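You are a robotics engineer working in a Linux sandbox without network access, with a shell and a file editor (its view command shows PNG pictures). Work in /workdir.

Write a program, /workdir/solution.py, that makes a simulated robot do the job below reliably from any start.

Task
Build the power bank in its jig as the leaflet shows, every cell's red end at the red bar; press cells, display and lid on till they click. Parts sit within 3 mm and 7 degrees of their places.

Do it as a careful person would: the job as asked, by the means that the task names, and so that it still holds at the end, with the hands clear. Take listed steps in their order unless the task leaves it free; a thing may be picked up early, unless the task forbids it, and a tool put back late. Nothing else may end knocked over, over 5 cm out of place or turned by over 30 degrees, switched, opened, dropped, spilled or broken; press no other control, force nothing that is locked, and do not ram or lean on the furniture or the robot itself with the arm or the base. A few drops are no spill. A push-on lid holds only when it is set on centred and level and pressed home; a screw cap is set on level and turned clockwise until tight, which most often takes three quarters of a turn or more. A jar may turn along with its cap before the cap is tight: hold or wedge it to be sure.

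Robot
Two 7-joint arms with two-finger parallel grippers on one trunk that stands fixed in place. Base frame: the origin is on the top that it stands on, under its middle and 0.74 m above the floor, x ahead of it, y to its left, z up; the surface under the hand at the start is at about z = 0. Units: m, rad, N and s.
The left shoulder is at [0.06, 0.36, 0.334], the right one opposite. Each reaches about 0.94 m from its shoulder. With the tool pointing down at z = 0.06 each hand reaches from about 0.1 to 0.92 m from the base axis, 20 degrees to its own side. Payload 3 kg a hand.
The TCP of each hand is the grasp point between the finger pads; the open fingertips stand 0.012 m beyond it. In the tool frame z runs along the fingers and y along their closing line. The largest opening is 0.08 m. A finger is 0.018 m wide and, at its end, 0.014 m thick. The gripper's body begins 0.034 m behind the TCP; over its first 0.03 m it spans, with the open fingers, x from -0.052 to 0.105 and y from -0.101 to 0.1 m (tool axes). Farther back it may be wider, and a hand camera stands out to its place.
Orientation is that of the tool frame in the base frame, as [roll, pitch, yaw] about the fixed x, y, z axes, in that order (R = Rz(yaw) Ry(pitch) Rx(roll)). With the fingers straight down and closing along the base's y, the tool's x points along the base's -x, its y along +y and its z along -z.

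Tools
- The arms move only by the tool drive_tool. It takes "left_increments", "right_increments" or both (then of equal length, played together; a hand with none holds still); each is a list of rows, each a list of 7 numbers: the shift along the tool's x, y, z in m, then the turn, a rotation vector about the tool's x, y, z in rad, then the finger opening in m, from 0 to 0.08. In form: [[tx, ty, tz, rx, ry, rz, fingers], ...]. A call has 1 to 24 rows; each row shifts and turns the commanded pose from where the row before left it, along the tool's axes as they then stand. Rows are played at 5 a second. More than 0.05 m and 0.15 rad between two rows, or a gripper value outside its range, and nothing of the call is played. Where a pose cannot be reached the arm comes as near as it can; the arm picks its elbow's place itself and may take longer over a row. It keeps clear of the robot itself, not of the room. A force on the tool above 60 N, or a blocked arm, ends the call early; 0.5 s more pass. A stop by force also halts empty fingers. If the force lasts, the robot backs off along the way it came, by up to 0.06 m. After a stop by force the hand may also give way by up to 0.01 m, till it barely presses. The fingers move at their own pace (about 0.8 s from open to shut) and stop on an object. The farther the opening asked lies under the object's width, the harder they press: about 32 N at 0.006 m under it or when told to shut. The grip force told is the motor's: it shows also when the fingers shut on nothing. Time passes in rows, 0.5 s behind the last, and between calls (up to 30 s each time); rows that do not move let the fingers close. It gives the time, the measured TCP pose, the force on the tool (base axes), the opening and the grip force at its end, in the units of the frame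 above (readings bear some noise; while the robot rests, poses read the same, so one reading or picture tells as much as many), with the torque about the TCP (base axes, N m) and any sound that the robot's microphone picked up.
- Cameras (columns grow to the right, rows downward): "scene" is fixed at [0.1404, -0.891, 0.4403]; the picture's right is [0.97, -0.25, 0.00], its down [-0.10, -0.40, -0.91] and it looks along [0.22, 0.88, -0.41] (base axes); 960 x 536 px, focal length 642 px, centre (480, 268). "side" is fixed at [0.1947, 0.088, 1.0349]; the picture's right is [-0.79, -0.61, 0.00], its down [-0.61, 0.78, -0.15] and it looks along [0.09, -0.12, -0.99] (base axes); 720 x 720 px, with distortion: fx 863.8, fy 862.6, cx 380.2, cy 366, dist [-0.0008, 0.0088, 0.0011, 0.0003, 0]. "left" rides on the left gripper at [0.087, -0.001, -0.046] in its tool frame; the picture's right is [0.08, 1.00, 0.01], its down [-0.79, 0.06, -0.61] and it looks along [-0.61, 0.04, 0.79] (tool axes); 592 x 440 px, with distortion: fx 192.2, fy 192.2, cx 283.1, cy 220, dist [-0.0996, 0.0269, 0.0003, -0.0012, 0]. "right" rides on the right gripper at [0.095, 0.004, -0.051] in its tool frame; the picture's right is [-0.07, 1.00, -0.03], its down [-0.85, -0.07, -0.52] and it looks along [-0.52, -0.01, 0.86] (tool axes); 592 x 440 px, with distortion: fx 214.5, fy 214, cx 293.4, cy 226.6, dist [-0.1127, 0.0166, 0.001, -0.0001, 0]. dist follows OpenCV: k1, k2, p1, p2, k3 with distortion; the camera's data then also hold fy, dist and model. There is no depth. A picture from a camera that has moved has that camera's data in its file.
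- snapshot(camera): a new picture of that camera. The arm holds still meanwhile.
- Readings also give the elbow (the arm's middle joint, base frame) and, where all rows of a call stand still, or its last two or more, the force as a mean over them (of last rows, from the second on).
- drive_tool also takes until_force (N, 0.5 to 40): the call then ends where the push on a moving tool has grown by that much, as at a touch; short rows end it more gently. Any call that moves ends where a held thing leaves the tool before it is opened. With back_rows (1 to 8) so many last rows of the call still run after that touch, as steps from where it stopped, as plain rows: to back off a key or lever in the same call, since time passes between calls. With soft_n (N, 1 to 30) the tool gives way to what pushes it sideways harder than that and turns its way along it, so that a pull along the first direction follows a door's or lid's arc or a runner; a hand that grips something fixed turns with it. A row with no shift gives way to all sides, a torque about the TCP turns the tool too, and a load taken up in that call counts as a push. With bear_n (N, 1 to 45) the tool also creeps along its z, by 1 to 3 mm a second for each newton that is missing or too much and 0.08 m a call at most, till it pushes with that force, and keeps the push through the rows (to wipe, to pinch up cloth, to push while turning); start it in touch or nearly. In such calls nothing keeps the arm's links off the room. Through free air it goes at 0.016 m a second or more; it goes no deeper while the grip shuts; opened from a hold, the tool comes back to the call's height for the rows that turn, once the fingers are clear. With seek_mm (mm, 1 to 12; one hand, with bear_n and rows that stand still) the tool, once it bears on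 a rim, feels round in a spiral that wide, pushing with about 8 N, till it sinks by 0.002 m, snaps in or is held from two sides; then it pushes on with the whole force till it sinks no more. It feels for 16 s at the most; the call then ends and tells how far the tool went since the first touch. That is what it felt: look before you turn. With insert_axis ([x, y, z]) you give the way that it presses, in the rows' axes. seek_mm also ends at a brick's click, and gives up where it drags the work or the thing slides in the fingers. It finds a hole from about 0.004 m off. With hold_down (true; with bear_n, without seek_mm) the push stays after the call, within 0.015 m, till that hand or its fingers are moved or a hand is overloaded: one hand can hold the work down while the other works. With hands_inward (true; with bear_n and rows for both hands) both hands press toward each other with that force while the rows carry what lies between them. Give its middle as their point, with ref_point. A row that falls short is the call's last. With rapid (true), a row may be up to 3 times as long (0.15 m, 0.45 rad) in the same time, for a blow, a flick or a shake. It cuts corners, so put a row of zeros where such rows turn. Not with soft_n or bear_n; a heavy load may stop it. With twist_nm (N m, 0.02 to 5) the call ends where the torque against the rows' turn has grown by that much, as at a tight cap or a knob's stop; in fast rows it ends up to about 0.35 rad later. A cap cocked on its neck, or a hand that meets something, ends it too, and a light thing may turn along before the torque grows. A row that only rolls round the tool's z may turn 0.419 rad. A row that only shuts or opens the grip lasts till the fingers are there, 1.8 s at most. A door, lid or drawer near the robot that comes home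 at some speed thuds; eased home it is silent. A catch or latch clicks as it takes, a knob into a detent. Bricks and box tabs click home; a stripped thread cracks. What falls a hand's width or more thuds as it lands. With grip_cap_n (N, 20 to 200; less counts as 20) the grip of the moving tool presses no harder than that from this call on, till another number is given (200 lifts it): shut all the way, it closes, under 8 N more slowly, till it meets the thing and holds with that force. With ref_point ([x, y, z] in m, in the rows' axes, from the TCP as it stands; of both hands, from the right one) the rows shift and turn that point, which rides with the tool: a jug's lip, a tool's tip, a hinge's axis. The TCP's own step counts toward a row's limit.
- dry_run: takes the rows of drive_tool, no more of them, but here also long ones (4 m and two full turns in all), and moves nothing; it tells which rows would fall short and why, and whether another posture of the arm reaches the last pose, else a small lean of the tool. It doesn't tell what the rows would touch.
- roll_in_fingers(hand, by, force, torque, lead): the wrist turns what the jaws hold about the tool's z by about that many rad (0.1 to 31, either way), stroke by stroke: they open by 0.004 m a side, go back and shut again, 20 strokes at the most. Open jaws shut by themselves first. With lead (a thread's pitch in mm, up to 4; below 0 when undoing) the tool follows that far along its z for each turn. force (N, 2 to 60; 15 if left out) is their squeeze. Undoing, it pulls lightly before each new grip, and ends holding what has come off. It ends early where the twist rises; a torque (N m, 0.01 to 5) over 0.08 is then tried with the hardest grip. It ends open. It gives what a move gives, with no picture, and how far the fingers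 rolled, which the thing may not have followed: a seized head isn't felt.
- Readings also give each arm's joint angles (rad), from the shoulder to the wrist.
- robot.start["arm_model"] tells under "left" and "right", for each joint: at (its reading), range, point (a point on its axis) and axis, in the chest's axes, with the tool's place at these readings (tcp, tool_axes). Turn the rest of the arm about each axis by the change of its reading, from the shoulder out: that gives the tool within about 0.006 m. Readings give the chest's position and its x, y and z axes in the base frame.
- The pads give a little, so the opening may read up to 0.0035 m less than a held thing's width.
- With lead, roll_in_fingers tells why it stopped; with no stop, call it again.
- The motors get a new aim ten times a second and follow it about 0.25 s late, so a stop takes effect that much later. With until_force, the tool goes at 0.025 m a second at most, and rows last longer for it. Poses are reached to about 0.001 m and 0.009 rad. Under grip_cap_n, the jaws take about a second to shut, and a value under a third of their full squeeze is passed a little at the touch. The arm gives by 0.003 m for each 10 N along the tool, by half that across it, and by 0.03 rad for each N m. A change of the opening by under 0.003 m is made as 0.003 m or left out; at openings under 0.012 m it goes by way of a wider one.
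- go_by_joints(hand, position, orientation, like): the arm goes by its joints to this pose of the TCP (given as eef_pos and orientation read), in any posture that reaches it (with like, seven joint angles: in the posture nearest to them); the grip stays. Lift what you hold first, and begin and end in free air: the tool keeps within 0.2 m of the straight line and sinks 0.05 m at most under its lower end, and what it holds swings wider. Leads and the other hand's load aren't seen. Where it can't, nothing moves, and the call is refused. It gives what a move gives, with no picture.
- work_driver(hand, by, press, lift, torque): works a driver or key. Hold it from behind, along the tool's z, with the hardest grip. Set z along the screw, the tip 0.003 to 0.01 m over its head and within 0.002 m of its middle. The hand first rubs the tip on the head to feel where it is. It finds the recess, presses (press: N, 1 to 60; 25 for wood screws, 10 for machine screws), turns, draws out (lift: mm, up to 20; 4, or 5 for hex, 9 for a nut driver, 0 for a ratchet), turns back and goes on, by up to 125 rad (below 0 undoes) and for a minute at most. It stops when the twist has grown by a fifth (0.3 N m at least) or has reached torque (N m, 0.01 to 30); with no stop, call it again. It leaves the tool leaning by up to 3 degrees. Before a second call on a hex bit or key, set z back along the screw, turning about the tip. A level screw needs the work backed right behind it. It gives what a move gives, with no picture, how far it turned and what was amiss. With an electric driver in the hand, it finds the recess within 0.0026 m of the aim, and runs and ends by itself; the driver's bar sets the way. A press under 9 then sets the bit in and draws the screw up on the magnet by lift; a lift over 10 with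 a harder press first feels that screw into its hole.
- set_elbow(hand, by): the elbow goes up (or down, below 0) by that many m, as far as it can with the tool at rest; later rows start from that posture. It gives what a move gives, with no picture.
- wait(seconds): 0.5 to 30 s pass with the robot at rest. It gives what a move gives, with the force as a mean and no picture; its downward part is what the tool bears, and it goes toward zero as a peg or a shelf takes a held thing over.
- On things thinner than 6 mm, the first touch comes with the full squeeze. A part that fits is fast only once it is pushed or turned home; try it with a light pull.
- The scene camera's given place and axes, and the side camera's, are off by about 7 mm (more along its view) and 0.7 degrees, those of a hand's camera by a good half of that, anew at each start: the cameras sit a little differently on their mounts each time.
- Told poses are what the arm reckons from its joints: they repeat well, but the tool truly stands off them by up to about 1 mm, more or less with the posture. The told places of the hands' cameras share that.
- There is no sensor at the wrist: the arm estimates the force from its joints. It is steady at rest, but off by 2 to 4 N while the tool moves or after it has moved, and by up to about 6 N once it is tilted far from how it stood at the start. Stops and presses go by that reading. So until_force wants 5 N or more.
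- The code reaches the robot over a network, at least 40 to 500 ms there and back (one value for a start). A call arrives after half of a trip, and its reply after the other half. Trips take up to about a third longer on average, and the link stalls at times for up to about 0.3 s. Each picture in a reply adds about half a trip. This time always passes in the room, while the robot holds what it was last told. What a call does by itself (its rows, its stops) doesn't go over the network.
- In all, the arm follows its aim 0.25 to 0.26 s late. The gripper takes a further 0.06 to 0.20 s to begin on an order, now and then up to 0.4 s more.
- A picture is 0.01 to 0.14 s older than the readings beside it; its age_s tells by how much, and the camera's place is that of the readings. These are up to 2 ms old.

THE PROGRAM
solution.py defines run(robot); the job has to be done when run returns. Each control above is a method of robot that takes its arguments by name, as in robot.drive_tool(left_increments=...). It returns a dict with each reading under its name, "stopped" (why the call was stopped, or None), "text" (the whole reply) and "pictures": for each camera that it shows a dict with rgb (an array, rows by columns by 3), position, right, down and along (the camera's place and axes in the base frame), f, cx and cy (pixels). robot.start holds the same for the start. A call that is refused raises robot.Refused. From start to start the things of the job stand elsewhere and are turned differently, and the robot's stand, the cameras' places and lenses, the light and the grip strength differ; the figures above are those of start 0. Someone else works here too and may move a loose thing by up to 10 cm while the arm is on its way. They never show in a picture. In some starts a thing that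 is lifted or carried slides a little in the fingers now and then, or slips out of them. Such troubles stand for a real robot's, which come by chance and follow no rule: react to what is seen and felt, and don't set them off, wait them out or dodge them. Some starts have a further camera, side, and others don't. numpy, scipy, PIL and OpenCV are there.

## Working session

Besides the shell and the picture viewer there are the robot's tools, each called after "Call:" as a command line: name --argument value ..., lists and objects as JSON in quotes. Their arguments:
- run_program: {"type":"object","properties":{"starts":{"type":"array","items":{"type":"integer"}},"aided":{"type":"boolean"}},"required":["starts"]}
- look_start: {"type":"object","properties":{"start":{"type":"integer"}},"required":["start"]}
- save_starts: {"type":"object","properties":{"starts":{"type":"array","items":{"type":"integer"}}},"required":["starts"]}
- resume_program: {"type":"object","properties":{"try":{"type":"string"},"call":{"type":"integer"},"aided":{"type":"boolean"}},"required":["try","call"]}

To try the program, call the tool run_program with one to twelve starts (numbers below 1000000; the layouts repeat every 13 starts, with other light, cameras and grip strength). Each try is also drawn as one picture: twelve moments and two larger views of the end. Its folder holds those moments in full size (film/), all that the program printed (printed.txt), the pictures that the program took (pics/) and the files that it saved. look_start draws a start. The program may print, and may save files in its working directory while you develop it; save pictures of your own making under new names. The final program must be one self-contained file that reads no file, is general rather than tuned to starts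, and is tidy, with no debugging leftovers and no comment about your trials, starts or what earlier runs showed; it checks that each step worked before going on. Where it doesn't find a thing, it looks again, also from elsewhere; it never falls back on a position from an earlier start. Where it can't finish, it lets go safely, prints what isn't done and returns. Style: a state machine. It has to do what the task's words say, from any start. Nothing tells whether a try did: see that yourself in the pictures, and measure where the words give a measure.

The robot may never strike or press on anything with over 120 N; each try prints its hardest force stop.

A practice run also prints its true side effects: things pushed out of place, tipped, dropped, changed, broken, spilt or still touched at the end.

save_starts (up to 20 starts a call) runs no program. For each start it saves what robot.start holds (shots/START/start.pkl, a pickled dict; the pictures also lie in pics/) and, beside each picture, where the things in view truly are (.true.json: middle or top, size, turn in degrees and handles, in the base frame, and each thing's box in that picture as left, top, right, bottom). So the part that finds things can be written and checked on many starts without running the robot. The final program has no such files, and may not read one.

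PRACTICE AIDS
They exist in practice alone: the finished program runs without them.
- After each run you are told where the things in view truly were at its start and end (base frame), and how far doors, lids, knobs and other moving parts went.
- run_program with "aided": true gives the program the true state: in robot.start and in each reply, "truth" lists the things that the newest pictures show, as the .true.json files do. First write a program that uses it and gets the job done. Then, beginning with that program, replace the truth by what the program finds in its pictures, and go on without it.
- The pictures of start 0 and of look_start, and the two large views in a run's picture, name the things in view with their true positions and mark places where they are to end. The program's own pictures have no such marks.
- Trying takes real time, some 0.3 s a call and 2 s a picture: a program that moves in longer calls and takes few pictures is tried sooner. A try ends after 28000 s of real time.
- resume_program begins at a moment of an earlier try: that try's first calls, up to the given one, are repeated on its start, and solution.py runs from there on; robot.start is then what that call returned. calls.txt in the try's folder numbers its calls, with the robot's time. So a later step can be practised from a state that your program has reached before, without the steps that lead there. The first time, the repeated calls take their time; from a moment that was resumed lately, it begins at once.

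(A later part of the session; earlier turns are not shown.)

```bash
cd /workdir && cat src/a_head.py src/e_arm.py src/f_bench.py
```

```text
"""Builds the power bank in its jig with two arms and their hand cameras.

Lengths are in mm and angles in rad, except where the robot is spoken to. A pose is a 4 x 4 matrix.
A part's own axes are those of the finished power bank: x from the cells toward the board,
y toward the red bar, z up.
"""
import itertools
from collections import namedtuple

import cv2
import numpy as np
from scipy.spatial.transform import Rotation

X, Y, Z = np.eye(3)
CORNERS = np.array(list(itertools.product((False, True), repeat=3)))


# ---------------------------------------------------------------------------------------- geometry

def pose(at=(0, 0, 0), turn=(0, 0, 0)):
    T = np.eye(4)
    T[:3, :3] = Rotation.from_rotvec(np.array(turn, float)).as_matrix()
    T[:3, 3] = at
    return T


def inverse(T):
    return np.linalg.inv(T)


def carry(T, points):
    return np.asarray(points) @ T[:3, :3].T + T[:3, 3]


def nudged(T, step):
    """T shifted by step[:3] and turned about its own origin by step[3:], both in base axes."""
    out = pose(turn=step[3:]) @ T
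    out[:3, 3] = T[:3, 3] + step[:3]
    return out


def difference(T, origin):
    """The step that nudges origin into T."""
    turn = Rotation.from_matrix(T[:3, :3] @ origin[:3, :3].T).as_rotvec()
    return np.r_[T[:3, 3] - origin[:3, 3], turn]


def raised(T, by):
    return pose(by * Z) @ T


def unit(v):
    return v / np.maximum(np.linalg.norm(v, axis=-1, keepdims=True), 1e-12)


def dot(a, b):
    return (a * b).sum(-1)


def wrapped(angle):
    return (angle + np.pi) % (2 * np.pi) - np.pi


def heading(v):
    return np.arctan2(v[1], v[0])


def angle_between(a, b):
    return np.arccos(np.clip(dot(unit(a), unit(b)), -1, 1))


def turn_between(a, b):
    return unit(np.cross(a, b)) * angle_between(a, b)


# ------------------------------------------------------------------------------------------ the arms

DOWN = pose(turn=np.pi * Y)     # fingers down, camera toward the robot
TIP = 12.0                      # from the TCP to the fingertips
WIDEST = 80.0
WRIST_MIDDLE, WRIST_RANGE = 0.785, 2.86
WRIST_BACK, WRIST_ASIDE = 207.0, 88.0
PLAIN_POSTURE = [0, 0, 0, 2.4, 0, 0.8, 0]
TOUCH = 6.0                     # N


def tool_pose(at, yaw=0.0, pitch=0.0):
    return pose(at, yaw * Z) @ DOWN @ pose(turn=pitch * Y)


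def backed(tool, by):
    return tool @ pose(-by * Z)


class Setback(Exception):
    """Something didn't go as planned; the step is taken up again from a fresh look."""


class Arm:
    def __init__(self, robot, name):
        start = robot.start
        chest = pose(1000 * np.array(start["chest position"]))
        chest[:3, :3] = np.array(start["chest axes"]).T
        self.robot, self.name, self.rig = robot, name, Rig(start["arm_model"][name], chest)
        self.clicked = False
        self.read(start)
        self.aim, self.opening = self.told, min(self.gap, WIDEST)
        self.shoulder = self.rig.joint_lines(self.joints)[1][1]
        self.side = np.sign(self.shoulder[1])
        self.looks = 0
        self.view(start["pictures"][name])

    def read(self, reply):
        def reading(key):
            return np.array(reply[f"{self.name}_{key}"], float)

        self.told = pose(1000 * reading("eef_pos"), Rotation.from_euler("xyz", reading("orientation")).as_rotvec())
        self.joints, self.force, self.gap = reading("joint angles"), reading("wrist_force"), 1000 * reading("finger_gap")
        self.stopped, self.text = reply.get("stopped"), reply.get("text", "")
        self.clicked |= any(sound in str(reply.get("heard")) for sound in ("snap", "click"))

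    @property
    def pose(self):
        return self.rig.true_pose(self.told, self.joints)

    @property
    def twisted(self):
        return np.abs(self.joints[[0, 2]]).max() > 1.6

    def untwist(self):
        """Brings the elbow back to the top, with the tool where it is."""
        self.read(self.robot.go_by_joints(hand=self.name, position=(self.told[:3, 3] / 1000).tolist(), like=PLAIN_POSTURE,
                                          orientation=Rotation.from_matrix(self.told[:3, :3]).as_euler("xyz").tolist()))
        self.aim = self.told

    def view(self, picture):
        """The camera's place is told more finely than the tool's, so the offset between the two is averaged."""
        view = View(picture, self.rig, self.joints, self.gap)
        self.looks += 1
        self.rig.camera = nudged(self.rig.camera, difference(inverse(self.told) @ view.told, self.rig.camera) / self.looks)
        return view

    def look(self):
        return self.view(self.robot.snapshot(camera=self.name)["pictures"][self.name])

    def eye_at(self, place, yaw, pitch, distance=0):
        """The tool pose from which the camera faces a place at this distance."""
        camera = tool_pose((0, 0, 0), yaw, pitch) @ self.rig.camera
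        return tool_pose(place - carry(camera, distance * Z), yaw, pitch)

    def easy_yaw(self, at):
        """The yaw at which the wrist is in the middle of its range."""
        return heading(at - self.shoulder) - self.side * WRIST_MIDDLE

    def coordinates(self, tool):
        """A tool pose as place, lean and the yaw to which the wrist has to be wound."""
        lean = turn_between(-Z, tool[:3, 2])
        easy = self.easy_yaw(tool[:3, 3])
        return np.r_[tool[:3, 3], lean, easy + wrapped(heading(-(pose(turn=-lean) @ tool)[:3, 0]) - easy)]

    def span(self, tool):
        """How far the wrist is from the shoulder with the elbow at the top."""
        x, y, z = (backed(tool, WRIST_BACK)[:3, 3] - self.shoulder) @ tool[:3, :3]
        return np.hypot(np.hypot(x, y) - WRIST_ASIDE, z)

    def strain(self, tool):
        """How awkward a pose is for the arm; over 1 it is out of the question."""
        wound = abs(self.coordinates(tool)[6] - self.easy_yaw(tool[:3, 3])) / (WRIST_RANGE - 0.25)
        return max(wound, abs(self.span(tool) - 445) / 260, (50 - self.side * tool[1, 3]) / 320) ** 3

    def between(self, start, stops, stride, turn=0.14):
        """Poses that lead from start through the stops, at most stride and turn apart."""
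        poses = []
        for a, b in itertools.pairwise(map(self.coordinates, [start, *stops])):
            way = b - a
            count = max(np.linalg.norm(way[:3]) / stride, (np.linalg.norm(way[3:6]) + abs(way[6])) / turn)
            for at in np.linspace(a, b, int(np.ceil(count - 1e-6)) + 1)[1:]:
                poses.append(pose(at[:3], at[3:6]) @ tool_pose((0, 0, 0), at[6]))
        return poses

    def rows(self, poses):
        """The rows that lead through the poses, rounded as the robot rounds them, and where they end."""
        rows, aim = [], self.aim
        for target in poses:
            row = np.r_[difference(inverse(aim) @ target, np.eye(4)), self.opening]
            rows.append((row / (1000, 1000, 1000, 1, 1, 1, 1000)).round(4).tolist())
            aim = aim @ pose(1000 * np.array(rows[-1][:3]), rows[-1][3:6])
        return {f"{self.name}_increments": rows}, aim

    def reaches(self, *stops):
        poses = self.between(self.aim, stops, 900, 2.0) or [self.aim]
        return not any("fall short" in key for key in self.robot.dry_run(**self.rows(poses[:24])[0]))

    def feel(self, *stops, stride=45, opening=None, rest=0, **options):
        """Drives through the stops and rests for so many rows. Returns why it was stopped, if it was."""
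        if opening is not None:
            self.opening = float(np.clip(opening, 0, WIDEST))
        poses = self.between(self.aim, stops, stride)
        poses += [stops[-1] if stops else self.aim] * max(rest, not poses)
        for first in range(0, len(poses), 24):
            rows, self.aim = self.rows(poses[first:first + 24])
            self.read(self.robot.drive_tool(**rows, **options))
            if "on the row's line" in self.text:
                way = unit(poses[-1][:3, 3] - poses[0][:3, 3])
                self.aim = pose(way * dot(way, difference(self.pose, self.aim)[:3])) @ self.aim
            elif self.stopped or "bear_n" in options:
                self.aim = self.pose
            if self.stopped:
                break
        return self.stopped

    def drive(self, *stops, **options):
        if self.feel(*stops, **options):
            raise Setback(f"the {self.name} arm was stopped: {self.stopped}")

    def home_in(self, target, points, tolerance, tries=4):
        """Comes down on a pose till these points of the tool are within tolerance of their places, seen from above.

        The arm leaves out tiny steps, so each try starts with a hop.
        """
        for attempt in range(tries):
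            self.drive(nudged(target, np.array([0, 0, 5, 0, 0, 0.025])), raised(target, 2.5), target, rest=1)
            off = np.linalg.norm((carry(self.pose, points) - carry(target, points))[:, :2], axis=1).max()
            self.aim = nudged(self.aim, difference(self.pose, target) * (1 if off > 0.8 else 0.5))
            if off < tolerance:
                return
        if off > 2:
            raise Setback(f"the {self.name} arm doesn't get to its place")


# ----------------------------------------------------------------------------------------- the bench

KIT = {"lid": 1, "shell": 1, "board": 1, "strap": 1, "cell": 6, "red bar": 1, "black bar": 1, "port plate": 1,
       "display": 1, "reflector": 1, "button": 1}
AMPLE = 9.5     # clearance beyond which more doesn't matter


def skin(boxes, spacing):
    """Points on the faces of boxes."""
    points = []
    for low, high in boxes:
        lines = [np.linspace(a, b, int(np.ceil((b - a) / spacing)) + 1) for a, b in zip(low, high)]
        grid = np.stack(np.meshgrid(*lines), -1).reshape(-1, 3)
        points.append(grid[((grid == low) | (grid == high)).any(1)])
    return np.concatenate(points)


FINGER_SKIN = np.r_[skin(finger_boxes(2)[:2], 2.7), skin(finger_boxes(2)[2:], 5)]
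HAND_SKIN = skin([((-26, -103, -65), (26, 103, -33)), ((-34, -105, -140), (34, 105, -65)),
                  ((-52, -28, -80), (0, 28, -34)), ((0, -12, -95), (80, 12, -50)), ((66, -23, -75), (114, 23, -31)),
                  ((-48, -48, -170), (48, 48, -105)), ((-65, -65, -300), (65, 65, -170))], 14)


def hand_points(gap):
    return np.r_[FINGER_SKIN + np.outer(np.sign(FINGER_SKIN[:, 1]), Y) * (gap / 2 - 1), HAND_SKIN]


class Bench:
    """What is known of the bench: fixtures to keep off, the jig, loose parts and those that are built in."""

    def __init__(self, arms):
        self.level, self.scale, self.jig = -4.0, 1.0, None
        self.fixtures = [Thing("trunk", np.eye(4), 1)] + [Thing("foot", pose(arm.shoulder * (1, 1, 0)), 1) for arm in arms]
        self.loose, self.built = [], []
        self.plan = None    # the last plan of the whole bench
        self.doubted = []   # things that a close look didn't bear out

    @property
    def parts(self):
        return ([self.jig] if self.jig else []) + self.built + self.loose

    def clearance(self, points, without=None):
        columns = np.ascontiguousarray(points.T)
        low, high = columns.min(1), columns.max(1)
        least = min(AMPLE, low[2] - self.level)
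        for thing in self.fixtures + self.parts:
            corners, margin = thing.corners(), max(least, 0)
            start, end = corners.min(0) - margin, corners.max(0) + margin
            if thing is not without and (end > low).all() and (start < high).all():
                near = ((columns > start[:, None]) & (columns < end[:, None])).all(0)
                least = thing.distances(points[near]).min(initial=least) if near.any() else least
        return least

    def find_fixtures(self, plan):
        """The leaflet stands at the back, and the bench ends square to it."""
        pattern, yaws = PATTERNS["leaflet"]
        for at, yaw, _ in plan.matches(pattern, 1, yaws, 0.45):
            if at[0] > 330 and abs(at[1]) < 330:
                leaflet = Thing("leaflet", pose((*at[:2], self.level + 2), yaw * Z) @ pose(turn=LEAFLET[2] * X), 1)
                fit(leaflet, plan.views, stiffness((10, 10, 3), (1e-4, 1e-4, 0.03)), reaches=(10, 6, 3))
                row = leaflet.pose @ pose(turn=-LEAFLET[2] * X)
                along = carry(inverse(row), plan.places[plan.maps[TOP] > 0.5])[:, 0]
                counts, ends = np.histogram(along, np.arange(300, 900, 5))
                end = ends[np.argmax(counts <= 0.15 * counts.max())]
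                self.fixtures[3:] = [leaflet, Thing("neighbours", row @ pose(end * X), 1)]
                return
        raise Setback("the leaflet isn't in sight")

    def blank_known(self, plan):
        leaflet, neighbours = self.fixtures[3:]
        plan.erase(leaflet.place([(side * x, y, 0) for side in (1, -1) for x, y in ((216, -12), (260, 700))]))
        plan.erase(neighbours.place([(x, y, 0) for x in (-8, 900) for y in (-900, 900)]))
        plan.erase(neighbours.place([(x, y, 0) for x in (-WORK_PLACE, -2000) for y in (-900, 900)]), (WHITE, BLACK, BLUE))
        for post in self.fixtures[:3]:
            plan.erase(post.place(np.c_[circle(80), np.zeros(12)]))
        for side in itertools.product((1, -1), repeat=2) if self.jig else ():
            corner = [(x * side[0], y * side[1], 0) for x, y in ((96, 44), (96, 55), (114, 55), (114, 36), (100, 36))]
            plan.erase(self.jig.place(corner), (WHITE,))
        for thing in self.built + self.loose:
            plan.erase(thing.corners(1))

    def find_jig(self, plan):
        self.blank_known(plan)
        for jig, share in sightings("jig", plan, (0.93, 0.97, 1.01, 1.05, 1.09), self.level, tries=2)[:1]:
            if share > 0.4:
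                self.jig = jig
                self.measure()

    def measure(self):
        self.scale = self.jig.scale
        self.level = self.jig.pose[2, 3] - self.scale * JIG_PLATE[2]

    def missing(self, kind):
        return KIT[kind] - sum(thing.kind == kind for thing in self.parts)

    def credible(self, thing):
        strikes = sum(old.kind == thing.kind and np.linalg.norm(old.middle - thing.middle) < 12 for old in self.doubted)
        own = thing.kind == "cell" or self.fixtures[-1].local(thing.middle)[0] > -WORK_PLACE
        apart = all(other.distances(thing.middle[None])[0] > 0.5 for other in self.parts)
        return own and apart and strikes < 2 and thing.corners()[:, 2].min() > self.level - 4

    def find_parts(self, plan):
        """Adds those of the missing parts that the plan's pictures show."""
        for kind in filter(self.missing, KIT):
            self.blank_known(plan)
            level = self.level + (7 if kind in ("board", "strap") else 4)
            for thing, _ in sightings(kind, plan, (self.scale,), level, self.parts, self.missing(kind) + 8):
                thing.pose = levelled(thing)
                share = agreement(thing, nearest_views(plan.views, thing.middle), self.parts)[0]
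                if self.missing(kind) and share > SURE and self.credible(thing):
                    self.loose.append(thing)

    def in_the_way(self, part):
        """The loose things that lie where a part is to come down."""
        points = part.place(skin([(part.shape.low - 3, part.shape.high + (3, 3, 15))], 3))
        points = np.r_[points, part.place(np.c_[(spots := area(*part.shape.high[:2])), np.full(len(spots), 4)])]
        return [thing for thing in self.loose if thing.distances(points).min() < 0]

    def free_places(self, part, suits=bool):
        """Poses, well apart, in which a part can be laid on the bare top and then suits, the handiest first."""
        bare = self.plan.maps[TOP] > 0.5
        footprint = area(*np.maximum(part.scale * part.shape.high[:2] + 8, 28))
        spots, given = self.plan.places[::10, ::10][bare[::10, ::10]], [part.middle]
        cramped = sum(np.maximum(310 - np.linalg.norm(spots - foot.pose[:3, 3], axis=1), 0) for foot in self.fixtures[1:3])
        remote = np.linalg.norm((spots - (330, np.clip(part.middle[1], -250, 250), 0)) * (2, 1, 0), axis=1)
        for spot in spots[np.argsort(remote + 5 * cramped)]:
            for turn in (0, 0.7, -0.7, 1.4, -1.4) if np.linalg.norm(given - spot, axis=1).min() > 60 else ():
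                at = pose((*spot[:2], self.level - part.scale * part.shape.low[2]), (heading(part.pose[:3, 0]) + turn) * Z)
                under = carry(at, np.c_[footprint, np.zeros(len(footprint))])
                if bare[self.plan.index(under[:, :2])].all() and self.clearance(under + 9 * Z, part) > 8 and suits(part.at(at)):
                    given.append(spot)
                    yield at
                    break


# --------------------------------------------------------------------------------- grips and seats

# Where the fingertips end, the line they close along, the part's width there, the room left on each side,
# how much the grip is frowned on, how far the hand may be rolled, and the side of the part that it comes from.
Grip = namedtuple("Grip", "at across width room cost roll side", defaults=[0, 1, Z])
BAR_GRIPS = [Grip((x, 0, BAR[2] - 4.8), Y, 2 * BAR[1], 6, abs(x) / 40) for x in (0, 20, -20, 36, -36, 54, -54)]
GRIPS = {
    "shell": [Grip((bay_x(3), 0, 6.5), X, PITCH + 2 * RIB[0], 1.8)],
    "red bar": BAR_GRIPS,
    "black bar": BAR_GRIPS,
    "board": [Grip((13, np.mean(SOCKET[2:4]), 5.0), Y, SOCKET[3] - SOCKET[2] + 2 * SOCKET[4], 3)],
    "port plate": [Grip((0, 0, PLATE[2] - 4.8), X, 2 * PLATE[0], 6, roll=0.12),
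                   Grip((0, 0, PLATE[2] - 6), Y, 2 * PLATE[1], 4, 3, roll=0)],
    "cell": [Grip((0, 0, z), Y, 2 * CELL[1], 4, z / 6) for z in (1.5, 4)]
            + [Grip((0, y, -3), X, 2 * CELL[0], 3, 1.2 + abs(y) / 40) for y in (0, 14, -14, 26, -26)],
    "strap": [Grip((x, 0, z), Y, 2 * STRAP[1], 3, abs(x) / 40 + z + 0.8) for x in (0, 20, -20) for z in (-0.8, 0.9)],
    "button": [Grip((0, 0, BUTTON[1] - depth), Y, 2 * BUTTON[0], room, 5.8 - depth) for depth, room in ((5.8, 3), (4.2, 3), (2.6, 2))],
    "reflector": [Grip((0, 0, REFLECTOR[1] - depth), Y, 2 * REFLECTOR[0], room, 8 - 2 * depth) for depth, room in ((4, 3), (2.3, 2))],
    "display": [Grip((0, 0, DISPLAY[2] - 3), Y, 2 * DISPLAY[1], 3), Grip((0, 0, DISPLAY[2] - 4), X, 2 * DISPLAY[0], 3, 0.5),
                Grip((0, 0, DISPLAY[2] - 2), Y, 2 * DISPLAY[1], 2, 4)],
    "lid": [Grip((0, 0, HANDLE[3] - depth), Y, 2 * HANDLE[2], room, 4 - depth) for depth, room in ((4, 6), (0, 4))],
}
# Turns about the tool's x and y, and how far off the middle the part lies till the fingers close and sweep it there.
LEANS = [(0, 0, 0), (0, 0.2, 0), (0, 0.35, 0), (0, 0.5, 0), (0.12, 0, 0), (0, 0.62, 0), (0, 0.75, 0), (0.2, 0, 0),
         (0.28, 0, 0), (0.35, 0, 0), (0.42, 0, 0)]
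ROUGH_LEANS = LEANS + [(0, pitch, sweep) for pitch in (0, 0.5, 0.75, 0.85) for sweep in (14, -14, 28, -28)]
STABLE = ("lid", "shell", "cell", "display", "reflector", "button")     # these may be laid on the bare top

# Turns that leave a part as it was.
SPINS = [pose(turn=turn * Z) for turn in turns(360, 15)]
SAME = {"cell": [pose(turn=turn * Y) for turn in (0, 0.3, -0.3, 0.6, -0.6, 0.9, -0.9)], "button": SPINS,
        "reflector": SPINS, "strap": SPINS[::12], "display": SPINS[::12]}

# A part, the part it sits in and where, how far above its seat it can first touch, and how far above it may end.
Step = namedtuple("Step", "kind base at entry slack")
STEPS = [Step("shell", "jig", (0, 0, 0), 7, 2.5),
         Step("red bar", "shell", (BAYS_X, 34.1, SHELL[4]), 11, 5.5),
         Step("black bar", "shell", (BAYS_X, -34.1, SHELL[4]), 11, 5.5),
         Step("board", "shell", (66.5, 0, LEDGE[4]), 6, 2.3),
         Step("port plate", "shell", (90.2, 0, SHELL[4]), 11, 5.5),
         *[Step("cell", "shell", (bay_x(bay), 0, SHELL[4] + CELL[0]), 17, 4.5) for bay in range(6)],
         Step("strap", "shell", (BAYS_X, 0, SHELL[4] + 2 * CELL[0]), 3, 1.5),
         Step("display", "board", (*DISPLAY_AT, BOARD[2]), 3, 1.5),
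         Step("reflector", "board", (*LAMP_AT, BOARD[2]), 3, 1.7),
         Step("button", "board", (*SWITCH_AT, SWITCH[1]), 6, 2.2),
         Step("lid", "shell", (0, 0, SHELL[2]), 15, 2.8)]
# Where the parts that click home are pressed, and with what gap between the fingers.
PRESSES = {"cell": [((0, 0, CELL[0]), 22)], "display": [((0, 0, DISPLAY[2]), 0)],
           "lid": [((0, 0, HANDLE[4]), 0), ((-68, 0, LID[2]), 40), ((68, 0, LID[2]), 52)]}
CELL_REST = 6.0     # how far above its seat a cell lies till it is pressed
LET_GO = 2.0        # how far each finger opens to leave a part

# A way to move a part: the tool's poses at both ends, the part's pose in the tool's axes,
# and how far above its seat the fingers have to let go.
Move = namedtuple("Move", "cost arm grip pick place hold drop")


def tool_in(grip, scale, flip, roll, pitch, sweep):
    """The tool's pose in the axes of the gripped part. The more it leans, the nearer to their corner the pads grip."""
    pivot = pose(scale * np.array(grip.at) + 3 * grip.side)
    pivot[:3, :3] = np.c_[np.cross(grip.side, flip * grip.across), flip * grip.across, -grip.side]
    return pivot @ pose(turn=(roll, pitch, 0)) @ pose((6 * pitch, sweep, 3 - TIP))


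def opening_for(grip, scale):
    return min(scale * grip.width + 2 * grip.room, WIDEST)


def moves(bench, arms, part, seat, leans=LEANS):
    """Ways to take a part to a seat with the hand clear of everything else, the more upright ones first."""
    def at_pick(tool, grip):
        points = hand_points(opening_for(grip, part.scale))
        room = min(bench.clearance(carry(backed(tool, back), points), part) for back in (0, 12))
        room = room if room < 0.8 or part.distances(carry(tool, points)).min() > 0.3 else 0
        return (np.inf if room < 0.8 else 0.3 * max(0, 1 - room / 4)), 0

    def at_seat(tool, grip):
        points = carry(tool, hand_points(part.scale * grip.width + LET_GO))
        drop, most = (CELL_REST, 11) if part.kind == "cell" else (0, 2)
        while drop < most and (room := bench.clearance(points + drop * Z, part)) < 0.1:
            drop += max(0.1 - room, 0.2, drop / 12)
        return (np.inf if drop >= most else 0.1 * drop), drop

    def options(at, tool, grip, judge):
        found = {arm: [] for arm in arms}
        for same in SAME.get(part.kind, SPINS[:1]):
            placed = at @ same @ tool
            strains = {arm: arm.strain(placed) for arm in arms}
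            cost, drop = judge(placed, grip) if min(strains.values()) < 1 else (np.inf, 0)
            for arm in arms:
                if strains[arm] < 1 and cost < np.inf:
                    found[arm].append((cost + strains[arm] + 2 * angle_between(placed[:3, 2], -Z), placed, drop))
        return {arm: sorted(entries, key=lambda entry: entry[0]) for arm, entries in found.items()}

    known = {}
    for rank, (roll, pitch, sweep) in enumerate(leans):
        found = []
        grips = [grip._replace(room=grip.room + abs(sweep)) for grip in GRIPS[part.kind] if roll <= grip.roll]
        for grip, flip, sign in itertools.product(grips, (1, -1), (1, -1) if roll or pitch else (1,)):
            picks = options(part.pose, tool_in(grip, part.scale, flip, sign * roll, sign * pitch, sweep), grip, at_pick)
            if any(picks.values()):
                square = tool_in(grip, part.scale, flip, 0, sign * pitch, 0)
                places = known[square.tobytes()] = known.get(square.tobytes()) or options(seat, square, grip, at_seat)
                for arm in arms:
                    cost = rank + grip.cost + max(0, -arm.side * part.middle[1]) / 150
                    found += [Move(cost + first + second, arm, grip, pick, place, inverse(square), drop)
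                              for first, pick, _ in picks[arm][:6] for second, place, drop in places[arm][:1]]
        yield from sorted(found, key=lambda move: move.cost)[:10]
```

```bash
cd /workdir && cat src/b_shapes.py src/d_find.py
```

```text
# ------------------------------------------------------------------------------- the parts' shapes
# Sizes of the kit at scale 1. The true scale is measured along with the cameras.

WORK_PLACE = 915.0                          # its width along the bench; not scaled
LEAFLET = (212.0, 306.0, np.radians(60))    # half width, length up the sheet, slope; not scaled
JIG_PLATE = (113.5, 54.4, 8.0)              # half length, half width, height
JIG_SCREW = (107.75, 48.8, 3.25)            # x, y, radius
JIG_END_STOP = (94.2, 100.2, 18.5, 44.4)    # x from, to, y from, to
JIG_SIDE_STOP = (74.5, 94.2, 38.5, 44.4)
JIG_STOP_HEIGHT = 6.6
JIG_MARK = -103.8                           # x of the yellow triangle
SHELL = (93.4, 37.8, 12.0, 1.8, 2.0)        # half length, half width, height, wall, floor
SHELL_SIGN = (23.85, 4.0, 1.0)              # y, half length and half width of the + and - strokes
LEDGE = (48.7, 83.5, 1.0, 21.8, 8.8)        # both x, half width, half length, height
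PITCH = 22.1                                # from cell to cell
BAYS_X = -24.05                             # the middle of the six bays
RIB = (1.5, 32.3, 13.0)                     # half width, half length, height
BAR = (66.9, 1.15, 17.0)
BOARD = (19.8, 25.8, 1.6)
SOCKET = (5.4, 19.3, -17.0, -1.1, 6.5, 8.2) # x from, to, both y, half width, top
LAMP_AT = (10.4, 16.4)
DISPLAY_AT = (-11.05, 7.9)
SWITCH_AT = (-11.05, -16.0)
SWITCH = (4.0, 4.6, 10.0)                   # half width, top, top of the stem
BOARD_HOLE = (1.3, 3.95, -21.5, 1.95)       # x, both y, radius
DIODE = (2.6, 1.8)                          # radius, top
RING = (8.6, 7.7, 4.6)                      # outer and inner radius, top
FRAME = (8.5, 14.5, 1.0, 4.1)               # half width, half length, wall, top
PLATE = (1.15, 29.1, 20.1)
CELL = (9.1, 32.4, 22.5, 30.9)              # radius, half length, both edges of the red band
STRAP = (55.4, 8.85, 2.4)
STRAP_HOLE = (44.2, 2.03)
BUTTON = (5.4, 13.4, 0.5)                   # radius, height, bevel
REFLECTOR = (7.4, 10.0, 6.6)                # radius, height, radius of its bright top
DISPLAY = (6.92, 12.87, 10.0, 5.68, 11.5)   # half width, half length, height, the same of the screen
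LID = (93.4, 37.8, 13.3)
HANDLE = (-45.1, 42.5, 6.8, 21.0, 28.4)     # x from, to, half width, z from, to
LID_WINDOW = (55.55, 7.85, 6.4, 11.85)
LID_LENS = (77.0, 16.3, 7.1)
LID_HOLE = (55.5, -16.0, 6.3)

WHITE, BLACK, RED, BLUE, GREEN, YELLOW, WOOD, TOP = range(8)


def rounded(radius, count=3):
    """Half sizes of so many rectangles that fill a circle."""
    angles = (np.arange(count) + 0.5) * np.pi / 2 / count
    return radius * np.c_[np.sin(angles), np.cos(angles)]


class Shape:
    """Boxes that fill a part, and points on the edges by which it is seen.

    An edge point has the normal of its face, the way out of the face and the face's colour.
    A rim point shows only where the edge is part of the outline.
    A mark is a point that has, or has not, a colour that tells which way round the part is.
    """

    def __init__(self, spacing, glints=False):
        self.spacing = spacing
        self.glints = glints    # how large a glinting part looks depends on the light
        self.edges, self.flanks, self.marks, self.solids = [], [], [], []

    def solid(self, a, b):
        self.solids.append((np.minimum(a, b), np.maximum(a, b)))

    def post(self, radius, height, count=3):
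        for x, y in rounded(radius, count):
            self.solid((-x, -y, 0), (x, y, height))

    def spread(self, a, b):
        a, b = np.array(a, float), np.array(b, float)
        count = max(1, round(np.linalg.norm(b - a) / self.spacing))
        return a + np.outer((np.arange(count) + 0.7) / (count + 0.4), b - a)

    def line(self, a, b, normal, out, colour, rim=False):
        self.edges += [np.r_[p, normal, out, colour, rim] for p in self.spread(a, b)]

    def patch(self, a, b, colour, normal=Z, rim=False):
        middle, half = np.add(a, b) / 2, np.abs(np.subtract(b, a)) / 2
        for out in (X, -X, Y, -Y, Z, -Z):
            if out @ normal == 0:
                along = np.cross(normal, out) * half
                self.line(middle + out * half - along, middle + out * half + along, normal, out, colour, rim)

    def box(self, a, b, colour):
        self.solid(a, b)
        middle, half = np.add(a, b) / 2, np.abs(np.subtract(b, a)) / 2
        for normal in (X, -X, Y, -Y, Z, -Z):
            centre, span = middle + normal * half, half * (normal == 0)
            self.patch(centre - span, centre + span, colour, normal, rim=True)

    def spokes(self, radius, axis):
        turns = np.linspace(0, 2 * np.pi, max(12, 4 * round(1.6 * radius / self.spacing)), endpoint=False)
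        return np.outer(np.cos(turns), X) + np.outer(np.sin(turns), np.cross(axis, X))

    def disc(self, centre, radius, colour, normal=Z, rim=False, hole=False):
        for spoke in self.spokes(radius, normal):
            self.edges.append(np.r_[centre + radius * spoke, normal, -spoke if hole else spoke, colour, rim])

    def girdle(self, centre, radius, out, colour, rim=False):
        for spoke in self.spokes(radius, out):
            self.edges.append(np.r_[centre + radius * spoke, spoke, out, colour, rim])

    def flank(self, a, b, radius, colour):
        self.flanks += [np.r_[p, unit(np.subtract(b, a)), radius, colour] for p in self.spread(a, b)]

    def mark(self, a, b, normal, colour, has=1):
        self.marks += [np.r_[p, normal, colour, has] for p in self.spread(a, b)]

    def done(self):
        self.marks = np.array(self.marks).reshape(-1, 8)
        self.edges = np.array(self.edges).reshape(-1, 11)
        self.flanks = np.array(self.flanks).reshape(-1, 8)
        self.solids = np.array(self.solids, float)
        self.low, self.high = self.solids[:, 0].min(0), self.solids[:, 1].max(0)
        return self

    def seen_from(self, eye):
        """Points, tangents, ways out and colours of the edges that face an eye."""
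        point, normal, out = self.edges[:, :3], self.edges[:, 3:6], self.edges[:, 6:9]
        colour, rim = self.edges[:, 9], self.edges[:, 10] > 0
        sight = unit(eye - point)
        shows = np.where(rim, (dot(normal, sight) > 0) & (dot(out, sight) <= 0), dot(normal, sight) > 0.3)
        found = [(point[shows], np.cross(normal, out)[shows], (out + normal * rim[:, None])[shows], colour[shows])]
        centre, axis, radius = self.flanks[:, :3], self.flanks[:, 3:6], self.flanks[:, 6:7]
        toward = eye - centre - dot(eye - centre, axis)[:, None] * axis
        lean = np.minimum(radius / np.linalg.norm(toward, axis=1, keepdims=True), 1)
        for side in (1, -1):
            spoke = unit(toward) * lean + side * np.cross(axis, unit(toward)) * np.sqrt(1 - lean ** 2)
            found.append((centre + radius * spoke, axis, spoke, self.flanks[:, 7]))
        point, tangent, out, colour = (np.concatenate(part) for part in zip(*found))
        return point, tangent, out, colour.astype(int)


def leaflet_shape():
    """The origin is the middle of the sheet's lower edge, and y runs up the sheet."""
    s = Shape(8.0)
    x, y, _ = LEAFLET
    s.solid((-x, 0, -4), (x, y, 0))
    s.solid((-0.6 * x, 0, -150), (0.6 * x, y, 0))
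    s.patch((-x, 0, 0), (x, y, 0), WHITE)
    return s.done()


def trunk_shape():
    """The post between the arms, in base axes."""
    s = Shape(0)
    s.post(58, 12)
    s.post(53, 80)
    s.solid((-110, -30, 80), (102, 30, 128))
    s.solid((-200, -25, 128), (45, 25, 300))
    return s.done()


def foot_shape():
    s = Shape(0)
    s.post(82, 60, 8)
    s.post(76, 300, 8)
    return s.done()


def neighbours_shape():
    """The wall and the work places next door. The origin is where the row of leaflets meets the bench's right end."""
    s = Shape(0)
    s.solid((-1500, 180, 0), (900, 900, 1200))
    for x, y, height in ((0, -900, 100), (0, -160, 180), (0, -115, 300), (120, -900, 300)):
        s.solid((x, y, 0), (900, 400, height))
    s.solid((-1500, -340, 0), (-WORK_PLACE - 20, 0, 30))
    s.solid((-1500, -25, 0), (-WORK_PLACE - 80, 400, 300))
    return s.done()


def jig_shape():
    """The origin is the middle of the plate's top."""
    s = Shape(4.0)
    x, y, height = JIG_PLATE
    s.solid((-x, -y, -height), (x, y, 0))
    for sx, sy in itertools.product((1, -1), repeat=2):
        s.disc(np.array([sx * JIG_SCREW[0], sy * JIG_SCREW[1], 0.3]), JIG_SCREW[2], WHITE)
        top, flip = JIG_STOP_HEIGHT, np.array([sx, sy, 1])
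        x0, x1, y0, y1 = JIG_END_STOP
        s.solid(flip * (x0, y0, 0), flip * (x1, y1, top))
        s.line(flip * (x1, y0, top), flip * (x1, y1, top), Z, sx * X, BLACK, rim=True)
        s.line(flip * (x1, y0, 0), flip * (x1, y1, 0), sx * X, -Z, BLACK, rim=True)
        s.line(flip * (x0, y0, 0), flip * (x0, JIG_SIDE_STOP[2], 0), -sx * X, -Z, BLACK, rim=True)
        x0, x1, y0, y1 = JIG_SIDE_STOP
        s.solid(flip * (x0, y0, 0), flip * (x1, y1, top))
        s.line(flip * (x0, y1, top), flip * (x1, y1, top), Z, sy * Y, BLACK, rim=True)
        s.line(flip * (x0, y1, 0), flip * (x1, y1, 0), sy * Y, -Z, BLACK, rim=True)
        s.line(flip * (x0, y0, 0), flip * (x1, y0, 0), -sy * Y, -Z, BLACK, rim=True)
    for side in (1, -1):
        s.line((-x, side * y, 0), (x, side * y, 0), Z, side * Y, RED, rim=True)
        s.mark(side * JIG_MARK * X, side * JIG_MARK * X, Z, YELLOW, has=side)
    return s.done()


def bay_x(index):
    return BAYS_X + (index - 2.5) * PITCH


def shell_shape():
    s = Shape(3.0)
    x, y, height, wall, floor = SHELL
    s.solid((-x, -y, 0), (x, y, floor))
    s.solid((-x, -y, 0), (wall - x, y, height))
    s.line((-x, -y, height), (-x, y, height), Z, -X, WHITE)
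    for side in (1, -1):
        s.solid((-x, side * (y - wall), 0), (x, side * y, height))
        s.solid((x - 7, side * 25, 0), (x, side * y, height + 1))
        s.line((-x, side * y, height), (x, side * y, height), Z, side * Y, WHITE)
        s.line((x, side * 25, height), (x, side * y, height), Z, X, WHITE)
    for rib in range(7):
        s.solid((bay_x(rib - 0.5) - RIB[0], -RIB[1], 0), (bay_x(rib - 0.5) + RIB[0], RIB[1], RIB[2]))
    for rib in (1, 5):
        s.solid((bay_x(rib - 0.5) - 1.5, -1.5, 0), (bay_x(rib - 0.5) + 1.5, 1.5, 22.7))
    for ledge in LEDGE[:2]:
        s.solid((ledge - LEDGE[2], -LEDGE[3], 0), (ledge + LEDGE[2], LEDGE[3], LEDGE[4]))
    at, long, short = SHELL_SIGN
    for bay in map(bay_x, range(6)):
        s.patch((bay - long, -at - short, floor), (bay + long, -at + short, floor), BLACK)
        for arm, across in ((X, Y), (-X, Y), (Y, X), (-Y, X)):
            middle = np.array([bay, at, floor])
            s.line(middle + long * arm, middle + long * arm, Z, arm, RED)
            for out in (across, -across):
                s.line(middle + 0.65 * long * arm + short * out, middle + 0.65 * long * arm + short * out, Z, out, RED)
    return s.done()


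def bar_shape(colour, back):
    """The contacts are on the face opposite to back."""
    s = Shape(3.0)
    x, y, height = BAR
    s.solid((-x, -y, 0), (x, y, height))
    s.patch((-x, back * y, 0), (x, back * y, height), colour, back * Y, rim=True)
    s.line((-x, back * y, height), (x, back * y, height), Z, back * Y, colour, rim=True)
    s.line((-x, -back * y, height), (x, -back * y, height), Z, -back * Y, colour, rim=True)
    for side in (1, -1):
        s.mark((-40, side * y, height / 2), (40, side * y, height / 2), side * Y, colour, has=side * back)
    s.spacing = 0.8
    for end in (1, -1):
        s.line((end * x, -0.6 * y, height), (end * x, 0.6 * y, height), Z, end * X, colour, rim=True)
        s.patch((end * x, -y, 0), (end * x, y, height), colour, end * X, rim=True)
    return s.done()


def board_shape():
    s = Shape(2.0)
    x, y, top = BOARD
    s.box((-x, -y, 0), (x, y, top), BLUE)
    for at in SOCKET[2:4]:
        s.solid((SOCKET[0], at - SOCKET[4], top), (SOCKET[1], at + SOCKET[4], SOCKET[5]))
        s.patch((SOCKET[0], at - SOCKET[4], SOCKET[5]), (SOCKET[1], at + SOCKET[4], SOCKET[5]), WHITE, rim=True)
    for at in BOARD_HOLE[1:3]:
        s.disc(np.array([BOARD_HOLE[0], at, top]), BOARD_HOLE[3], BLUE, rim=True, hole=True)
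    s.disc(np.r_[LAMP_AT, DIODE[1]], DIODE[0], YELLOW)
    low, high = np.subtract(SWITCH_AT, SWITCH[0]), np.add(SWITCH_AT, SWITCH[0])
    s.solid(np.r_[low, top], np.r_[high, SWITCH[1]])
    s.solid(np.r_[low + 2, top], np.r_[high - 2, SWITCH[2]])
    s.patch(np.r_[low, SWITCH[1]], np.r_[high, SWITCH[1]], WHITE, rim=True)
    return s.done()


def plate_shape():
    s = Shape(2.0)
    s.box((-PLATE[0], -PLATE[1], 0), PLATE, BLACK)
    for face, end in itertools.product((1, -1), repeat=2):
        s.mark((face * PLATE[0], 9 * end, 10), (face * PLATE[0], 23 * end, 10), face * X, BLACK, has=end)
    return s.done()


def cell_shape():
    """The origin is the cell's middle."""
    s = Shape(3.0)
    radius, end, band, band_end = CELL
    for x, z in rounded(radius):
        s.solid((-x, -end, -z), (x, end, z))
    s.flank((2 - end) * Y, (band - 1) * Y, radius, GREEN)
    s.girdle(-end * Y, radius - 0.3, -Y, GREEN, rim=True)
    s.spacing = 1.4
    s.flank((band + 1) * Y, (end - 2) * Y, radius, RED)
    s.girdle(band * Y, radius, -Y, RED)
    s.girdle(band_end * Y, radius, Y, RED)
    return s.done()


def strap_shape():
    s = Shape(2.5)
    s.box((-STRAP[0], -STRAP[1], 0), STRAP, RED)
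    for side in (1, -1):
        s.disc(np.array([side * STRAP_HOLE[0], 0, STRAP[2]]), STRAP_HOLE[1], RED, hole=True)
    return s.done()


def button_shape():
    s = Shape(1.2)
    radius, height, bevel = BUTTON
    s.post(radius, height)
    s.flank(0.5 * Z, (height - 0.5) * Z, radius, RED)
    for centre, out, rim in (((height - bevel / 2) * Z, Z, radius - bevel / 2), (0 * Z, -Z, radius)):
        s.disc(centre, rim, RED, out, rim=True)
        s.girdle(centre, rim, out, RED, rim=True)
    return s.done()


def reflector_shape():
    s = Shape(1.0, glints=True)
    radius, height, lens = REFLECTOR
    s.post(radius, height)
    s.disc(height * Z, lens, WHITE)
    return s.done()


def display_shape():
    s = Shape(1.2, glints=True)
    x, y, height, screen_x, screen_y = DISPLAY
    s.solid((-x, -y, 0), (x, y, height))
    s.patch((-screen_x, -screen_y, height), (screen_x, screen_y, height), BLACK)
    return s.done()


def lid_shape():
    s = Shape(3.0)
    x, y, top = LID
    s.box((-x, -y, 0), (x, y, top), BLUE)
    s.solid((HANDLE[0], -HANDLE[2], top), (HANDLE[1], HANDLE[2], HANDLE[4]))
    s.patch((HANDLE[0], -HANDLE[2], HANDLE[4]), (HANDLE[1], HANDLE[2], HANDLE[4]), BLACK, rim=True)
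    s.spacing = 1.5
    middle, half = np.array(LID_WINDOW[:2]), np.array(LID_WINDOW[2:])
    s.patch(np.r_[middle - half, top], np.r_[middle + half, top], BLACK)
    s.disc(np.r_[LID_LENS[:2], top], LID_LENS[2], WHITE)
    s.disc(np.r_[LID_HOLE[:2], top], LID_HOLE[2], BLUE, rim=True, hole=True)
    return s.done()


SHAPES = {"leaflet": leaflet_shape(), "trunk": trunk_shape(), "foot": foot_shape(),
          "neighbours": neighbours_shape(), "jig": jig_shape(), "shell": shell_shape(),
          "red bar": bar_shape(RED, 1), "black bar": bar_shape(BLACK, -1),
          "board": board_shape(), "port plate": plate_shape(), "cell": cell_shape(), "strap": strap_shape(),
          "button": button_shape(), "reflector": reflector_shape(), "display": display_shape(), "lid": lid_shape()}


# ---------------------------------------------------------------------------------- finding things

PLAN_LOW, PLAN_HIGH, GRAIN = np.float32([10, -700]), np.float32([760, 700]), 1.6
SURE = 0.45     # the agreement at which a thing counts as seen


def ramp(value, start, end):
    return np.clip((value - start) / (end - start), 0, 1)


def colour_maps(rgb):
    """How well each pixel passes for each colour, from 0 to 1. TOP is the bench top's colour."""
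    hue, strength, light = cv2.split(cv2.cvtColor(np.maximum(rgb, 0).astype(np.float32), cv2.COLOR_RGB2HSV))

    def hued(start, end, soft):
        return ramp(np.abs((hue - (start + end) / 2 + 180) % 360 - 180), (end - start) / 2 + soft, (end - start) / 2)

    return {WHITE: ramp(strength, 0.32, 0.2) * ramp(light, 65, 100),
            BLACK: ramp(light, 115, 30),
            RED: hued(-15, 26, 8) * ramp(strength, 0.4, 0.55) * ramp(light, 40, 60),
            BLUE: hued(198, 235, 10) * ramp(strength, 0.3, 0.45),
            YELLOW: hued(35, 58, 6) * ramp(strength, 0.45, 0.65),
            WOOD: hued(12, 50, 10) * ramp(strength, 0.15, 0.25) * ramp(strength, 0.6, 0.5),
            TOP: hued(115, 185, 10) * ramp(strength, 0.12, 0.22) * ramp(light, 30, 50)}


class Plan:
    """The bench from straight above, put together from pictures, as a map for each colour."""

    def __init__(self, views, level):
        self.views = views
        x, y = np.meshgrid(*(np.arange(low, high, GRAIN) for low, high in zip(PLAN_LOW, PLAN_HIGH)), indexing="ij")
        self.places = np.dstack([x, y, np.full_like(x, level)])
        total, green, weight = np.zeros_like(self.places), np.zeros_like(x), np.zeros_like(x)
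        for view in views:
            reach = 1.6 * (view.eye[2] - level)
            low, high = self.index(view.eye[:2] - reach), self.index(view.eye[:2] + reach)
            part = np.s_[low[0]:high[0] + 1, low[1]:high[1] + 1]
            places = self.places[part]
            pixels, seen = view.project(places)
            steep = (seen & ~view.covered(places)) * unit(view.eye - places)[..., 2] ** 16
            colours = view.colours(pixels) * steep[..., None]
            total[part] += colours
            green[part] += colours @ view.rig.green
            weight[part] += steep
        self.rgb = total / np.maximum(weight, 1e-30)[..., None]
        self.maps = colour_maps(self.rgb)
        self.maps[GREEN] = self.maps[TOP] * np.sqrt(ramp(green / (total[..., 1] + 1e-30), 0.03, 0.4))
        light = self.rgb.max(-1)
        around = cv2.morphologyEx(light, cv2.MORPH_CLOSE, np.ones((15, 15)))
        self.maps[BLACK] = ramp(light / (around + 1), 0.85, 0.6) * (weight > 0)

    def index(self, at):
        cell = np.rint((at - PLAN_LOW) / GRAIN).astype(np.int32)
        return tuple(np.clip(cell[..., k], 0, self.places.shape[k] - 1) for k in range(2))

    def matches(self, pattern, scale, yaws, least=0.35):
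        """Places and turns, best first, where the maps look like a pattern."""
        colour, _, points = pattern[0]
        centre = points.mean(0)
        size = np.abs(points - centre).max(0)
        stride = 3 if size.max() > 80 else 2 if size.max() > 20 else 1
        near = cv2.blur(self.maps[colour], (2 * int(size.min() / GRAIN) + 1,) * 2)[::stride, ::stride] > 0.2
        spots = self.places[::stride, ::stride][near]
        scores = np.zeros((len(yaws), len(spots)))
        for (row, yaw), (colour, weight, points) in itertools.product(enumerate(yaws), pattern):
            at = np.float32(spots[:, None, :2]) + np.float32(scale * (points - centre) @ pose(turn=yaw * Z)[:2, :2].T)
            scores[row] += weight * self.maps[colour][self.index(at)].mean(-1)
        best = scores.max(0)
        while len(best) and best.max() > least:
            i = best.argmax()
            yaw = yaws[scores[:, i].argmax()]
            yield carry(pose(spots[i], yaw * Z), np.r_[-scale * centre, 0]), yaw, best[i]
            best[np.linalg.norm(spots - spots[i], axis=1) < max(10, 0.4 * size.max())] = -1

    def erase(self, corners, colours=range(TOP)):
        outline = cv2.convexHull(np.rint((corners[:, :2] - PLAN_LOW) / GRAIN).astype(np.int32)[:, ::-1].copy())
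        for colour in colours:
            cv2.fillConvexPoly(self.maps[colour], outline, 0)


def area(x, y, at=(0, 0)):
    """Points that fill a rectangle of these half sizes."""
    spans = [np.linspace(-half, half, int(np.clip(half / 2 + 1.6, 1, 9))) for half in (x, y)]
    return np.array(list(itertools.product(*spans))) + at


def border(x, y, beyond=0):
    """Points along the sides of a rectangle of these half sizes, or so far beyond them."""
    return np.array([point for side in (1, -1) for s in np.linspace(-0.9, 0.9, 5)
                     for point in ((side * (x + beyond), s * y), (s * x, side * (y + beyond)))])


def circle(radius):
    turns = np.arange(12) * np.pi / 6
    return radius * np.c_[np.cos(turns), np.sin(turns)]


def patch_of(colour, x, y, inset):
    inner = max(x - inset, 0), max(y - inset, 0)
    return [(colour, 1, border(*inner)), (colour, -1, border(*inner, 2 * inset))]


def turns(stop, step):
    return np.radians(np.arange(0, stop, step))


# What each thing looks like in a plan, as (colour, weight, points), and the turns that are tried.
PATTERNS = {
    "leaflet": ([(WHITE, 0.6, area(195, 0, (0, 7))), (WHITE, -0.6, area(195, 0, (0, -9)))]
                + [(WHITE, weight, area(0, 15, (side * x, 30))) for side in (1, -1)
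                   for weight, x in ((0.2, 203), (-0.2, 240))], turns(80, 2) - np.radians(130)),
    "jig": (patch_of(WOOD, *JIG_PLATE[:2], 6)
            + [(BLACK, 0.25, area(4, 1, (x, y))) for x in (-86, 86) for y in (-41.5, 41.5)], turns(180, 3)),
    "lid": (patch_of(BLUE, *LID[:2], 6) + [(BLUE, -0.4, area(30, 0))], turns(180, 4)),
    "shell": (patch_of(WHITE, *SHELL[:2], 5), turns(180, 4)),
    "board": ([(BLUE, 0.7, area(8, 20, (-9, 2))), (WHITE, 0.3, area(3, 10, (12, -9))), (BLUE, -1, border(25, 31))],
              turns(360, 8)),
    "strap": (patch_of(RED, *STRAP[:2], 4), turns(180, 4)),
    "cell": ([(RED, 0.5, area(5, 1, (0, 27))), (RED, -0.4, border(10, 5, 5) + (0, 27)), (TOP, 0.15, area(4, 22, (0, -6))),
              (GREEN, 0.45, area(4, 22, (0, -6))), (GREEN, -0.4, border(13, 37))], turns(360, 5)),
    "red bar": (patch_of(RED, *BAR[:2], 5), turns(180, 2)),
    "black bar": (patch_of(BLACK, *BAR[:2], 5), turns(180, 2)),
    "port plate": (patch_of(BLACK, *PLATE[:2], 5) + [(TOP, -0.4, area(0, PLATE[1] - 5))], turns(180, 4)),
    "display": ([(BLACK, 0.3, area(3, 8)), (WHITE, -0.5, area(3, 8)), (WHITE, 0.7, border(6.6, 12.5)),
                 (WHITE, -0.7, border(6.6, 12.5, 5))], turns(180, 9)),
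    "reflector": ([(WHITE, 1, circle(4)), (WHITE, -1, circle(11)), (BLUE, -0.3, circle(11))], turns(1, 1)),
    "button": ([(RED, 1, circle(2.5)), (RED, -1, circle(9)), (WHITE, -0.3, circle(9))], turns(1, 1)),
}
TWO_WAYS = ("jig", "lid", "shell", "red bar", "black bar", "port plate")    # a plan doesn't tell their ends apart
HALF_TURN = pose(turn=np.pi * Z)


def likeness(thing, views, others=()):
    """From -1 to 1: how well the colours at the thing's marks bear out which way round it is."""
    marks, votes = thing.shape.marks, []
    points = thing.place(marks[:, :3])
    for view in views if len(marks) else ():
        pixels, shows = view.project(points)
        shows &= (dot(marks[:, 3:6], unit(thing.local(view.eye) - marks[:, :3])) > 0.3) & ~view.behind_gripper(points)
        for other in others:
            shows &= other is thing or ~other.hides(points, view.eye, 0.3)
        maps = colour_maps(view.colours(pixels[None]))
        votes += [marks[i, 7] * (2 * maps[marks[i, 6]][0, i] - 1) for i in np.flatnonzero(shows)]
    return sum(votes) / (len(votes) + 1)


def nearest_views(views, at, count=8):
    showing = [view for view in views if view.project(at)[1] and not view.behind_gripper(at[None])[0]]
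    return sorted(showing, key=lambda view: np.linalg.norm(view.eye - at))[:count]


def levelled(thing):
    """The thing's pose without a turn that doesn't show or a tilt that is too slight to be real."""
    axes = thing.pose[:3, :3]
    if thing.kind == "cell":
        across = unit(np.cross(axes[:, 1], Z))
        axes = np.c_[across, axes[:, 1], np.cross(across, axes[:, 1])]
    up = axes[2].copy()
    size, top = thing.shape.high - thing.shape.low, np.abs(up).argmax()
    up[(np.abs(up) * np.hypot(size, size[top]) < 3.6) & (np.arange(3) != top)] = 0
    axes = pose(turn=turn_between(axes @ up, Z))[:3, :3] @ axes
    return pose(thing.middle, Rotation.from_matrix(axes).as_rotvec()) @ pose(-thing.scale * thing.local(thing.middle))


def best_fit(guesses, views, others=(), tilt=0.1):
    """Fits rough guesses of one thing to the pictures. Returns the best one and its agreement."""
    rated = []
    for thing in guesses:
        near = nearest_views(views, thing.middle)
        if near:
            reaches = (8, 5, 3, 1.5, 1.5) if thing.radius > 90 else (3, 2, 1.5, 1.5)
            if thing.radius <= 90:
                slide(thing, near[:6], lattice((6, 4), (6, 4), (6, 3), (0, 0), (0, 0), (0, 0)), others)
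            fit(thing, near, stiffness((6, 6, 6), (tilt, tilt, 0.1)), others=others, reaches=reaches)
            share = agreement(thing, near, others)[0]
            rated.append((share + 0.5 * likeness(thing, views, others), share, thing))
    _, share, thing = max(rated, key=lambda entry: entry[0], default=(0, 0, guesses[0]))
    return thing, share


def sightings(kind, plan, scales, level, others=(), tries=6):
    """The things of a kind that the plan suggests, each with its agreement, best first."""
    pattern, yaws = PATTERNS[kind]
    found = []
    for at, yaw, score in itertools.islice(plan.matches(pattern, np.mean(scales), yaws), tries):
        ways = (np.eye(4), HALF_TURN) if kind in TWO_WAYS else (np.eye(4),)
        guesses = [Thing(kind, pose((*at[:2], level - SHAPES[kind].low[2]), yaw * Z) @ way, scale)
                   for scale in scales for way in ways]
        thing, share = best_fit(guesses, plan.views, others, tilt=0.005 if kind == "jig" else 0.15)
        found.append((share + score, thing, share))
    apart = []
    for _, thing, share in sorted(found, key=lambda entry: -entry[0]):
        if all(np.linalg.norm(thing.middle - other.middle) > 12 for other, _ in apart):
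            apart.append((thing, share))
    return apart
```

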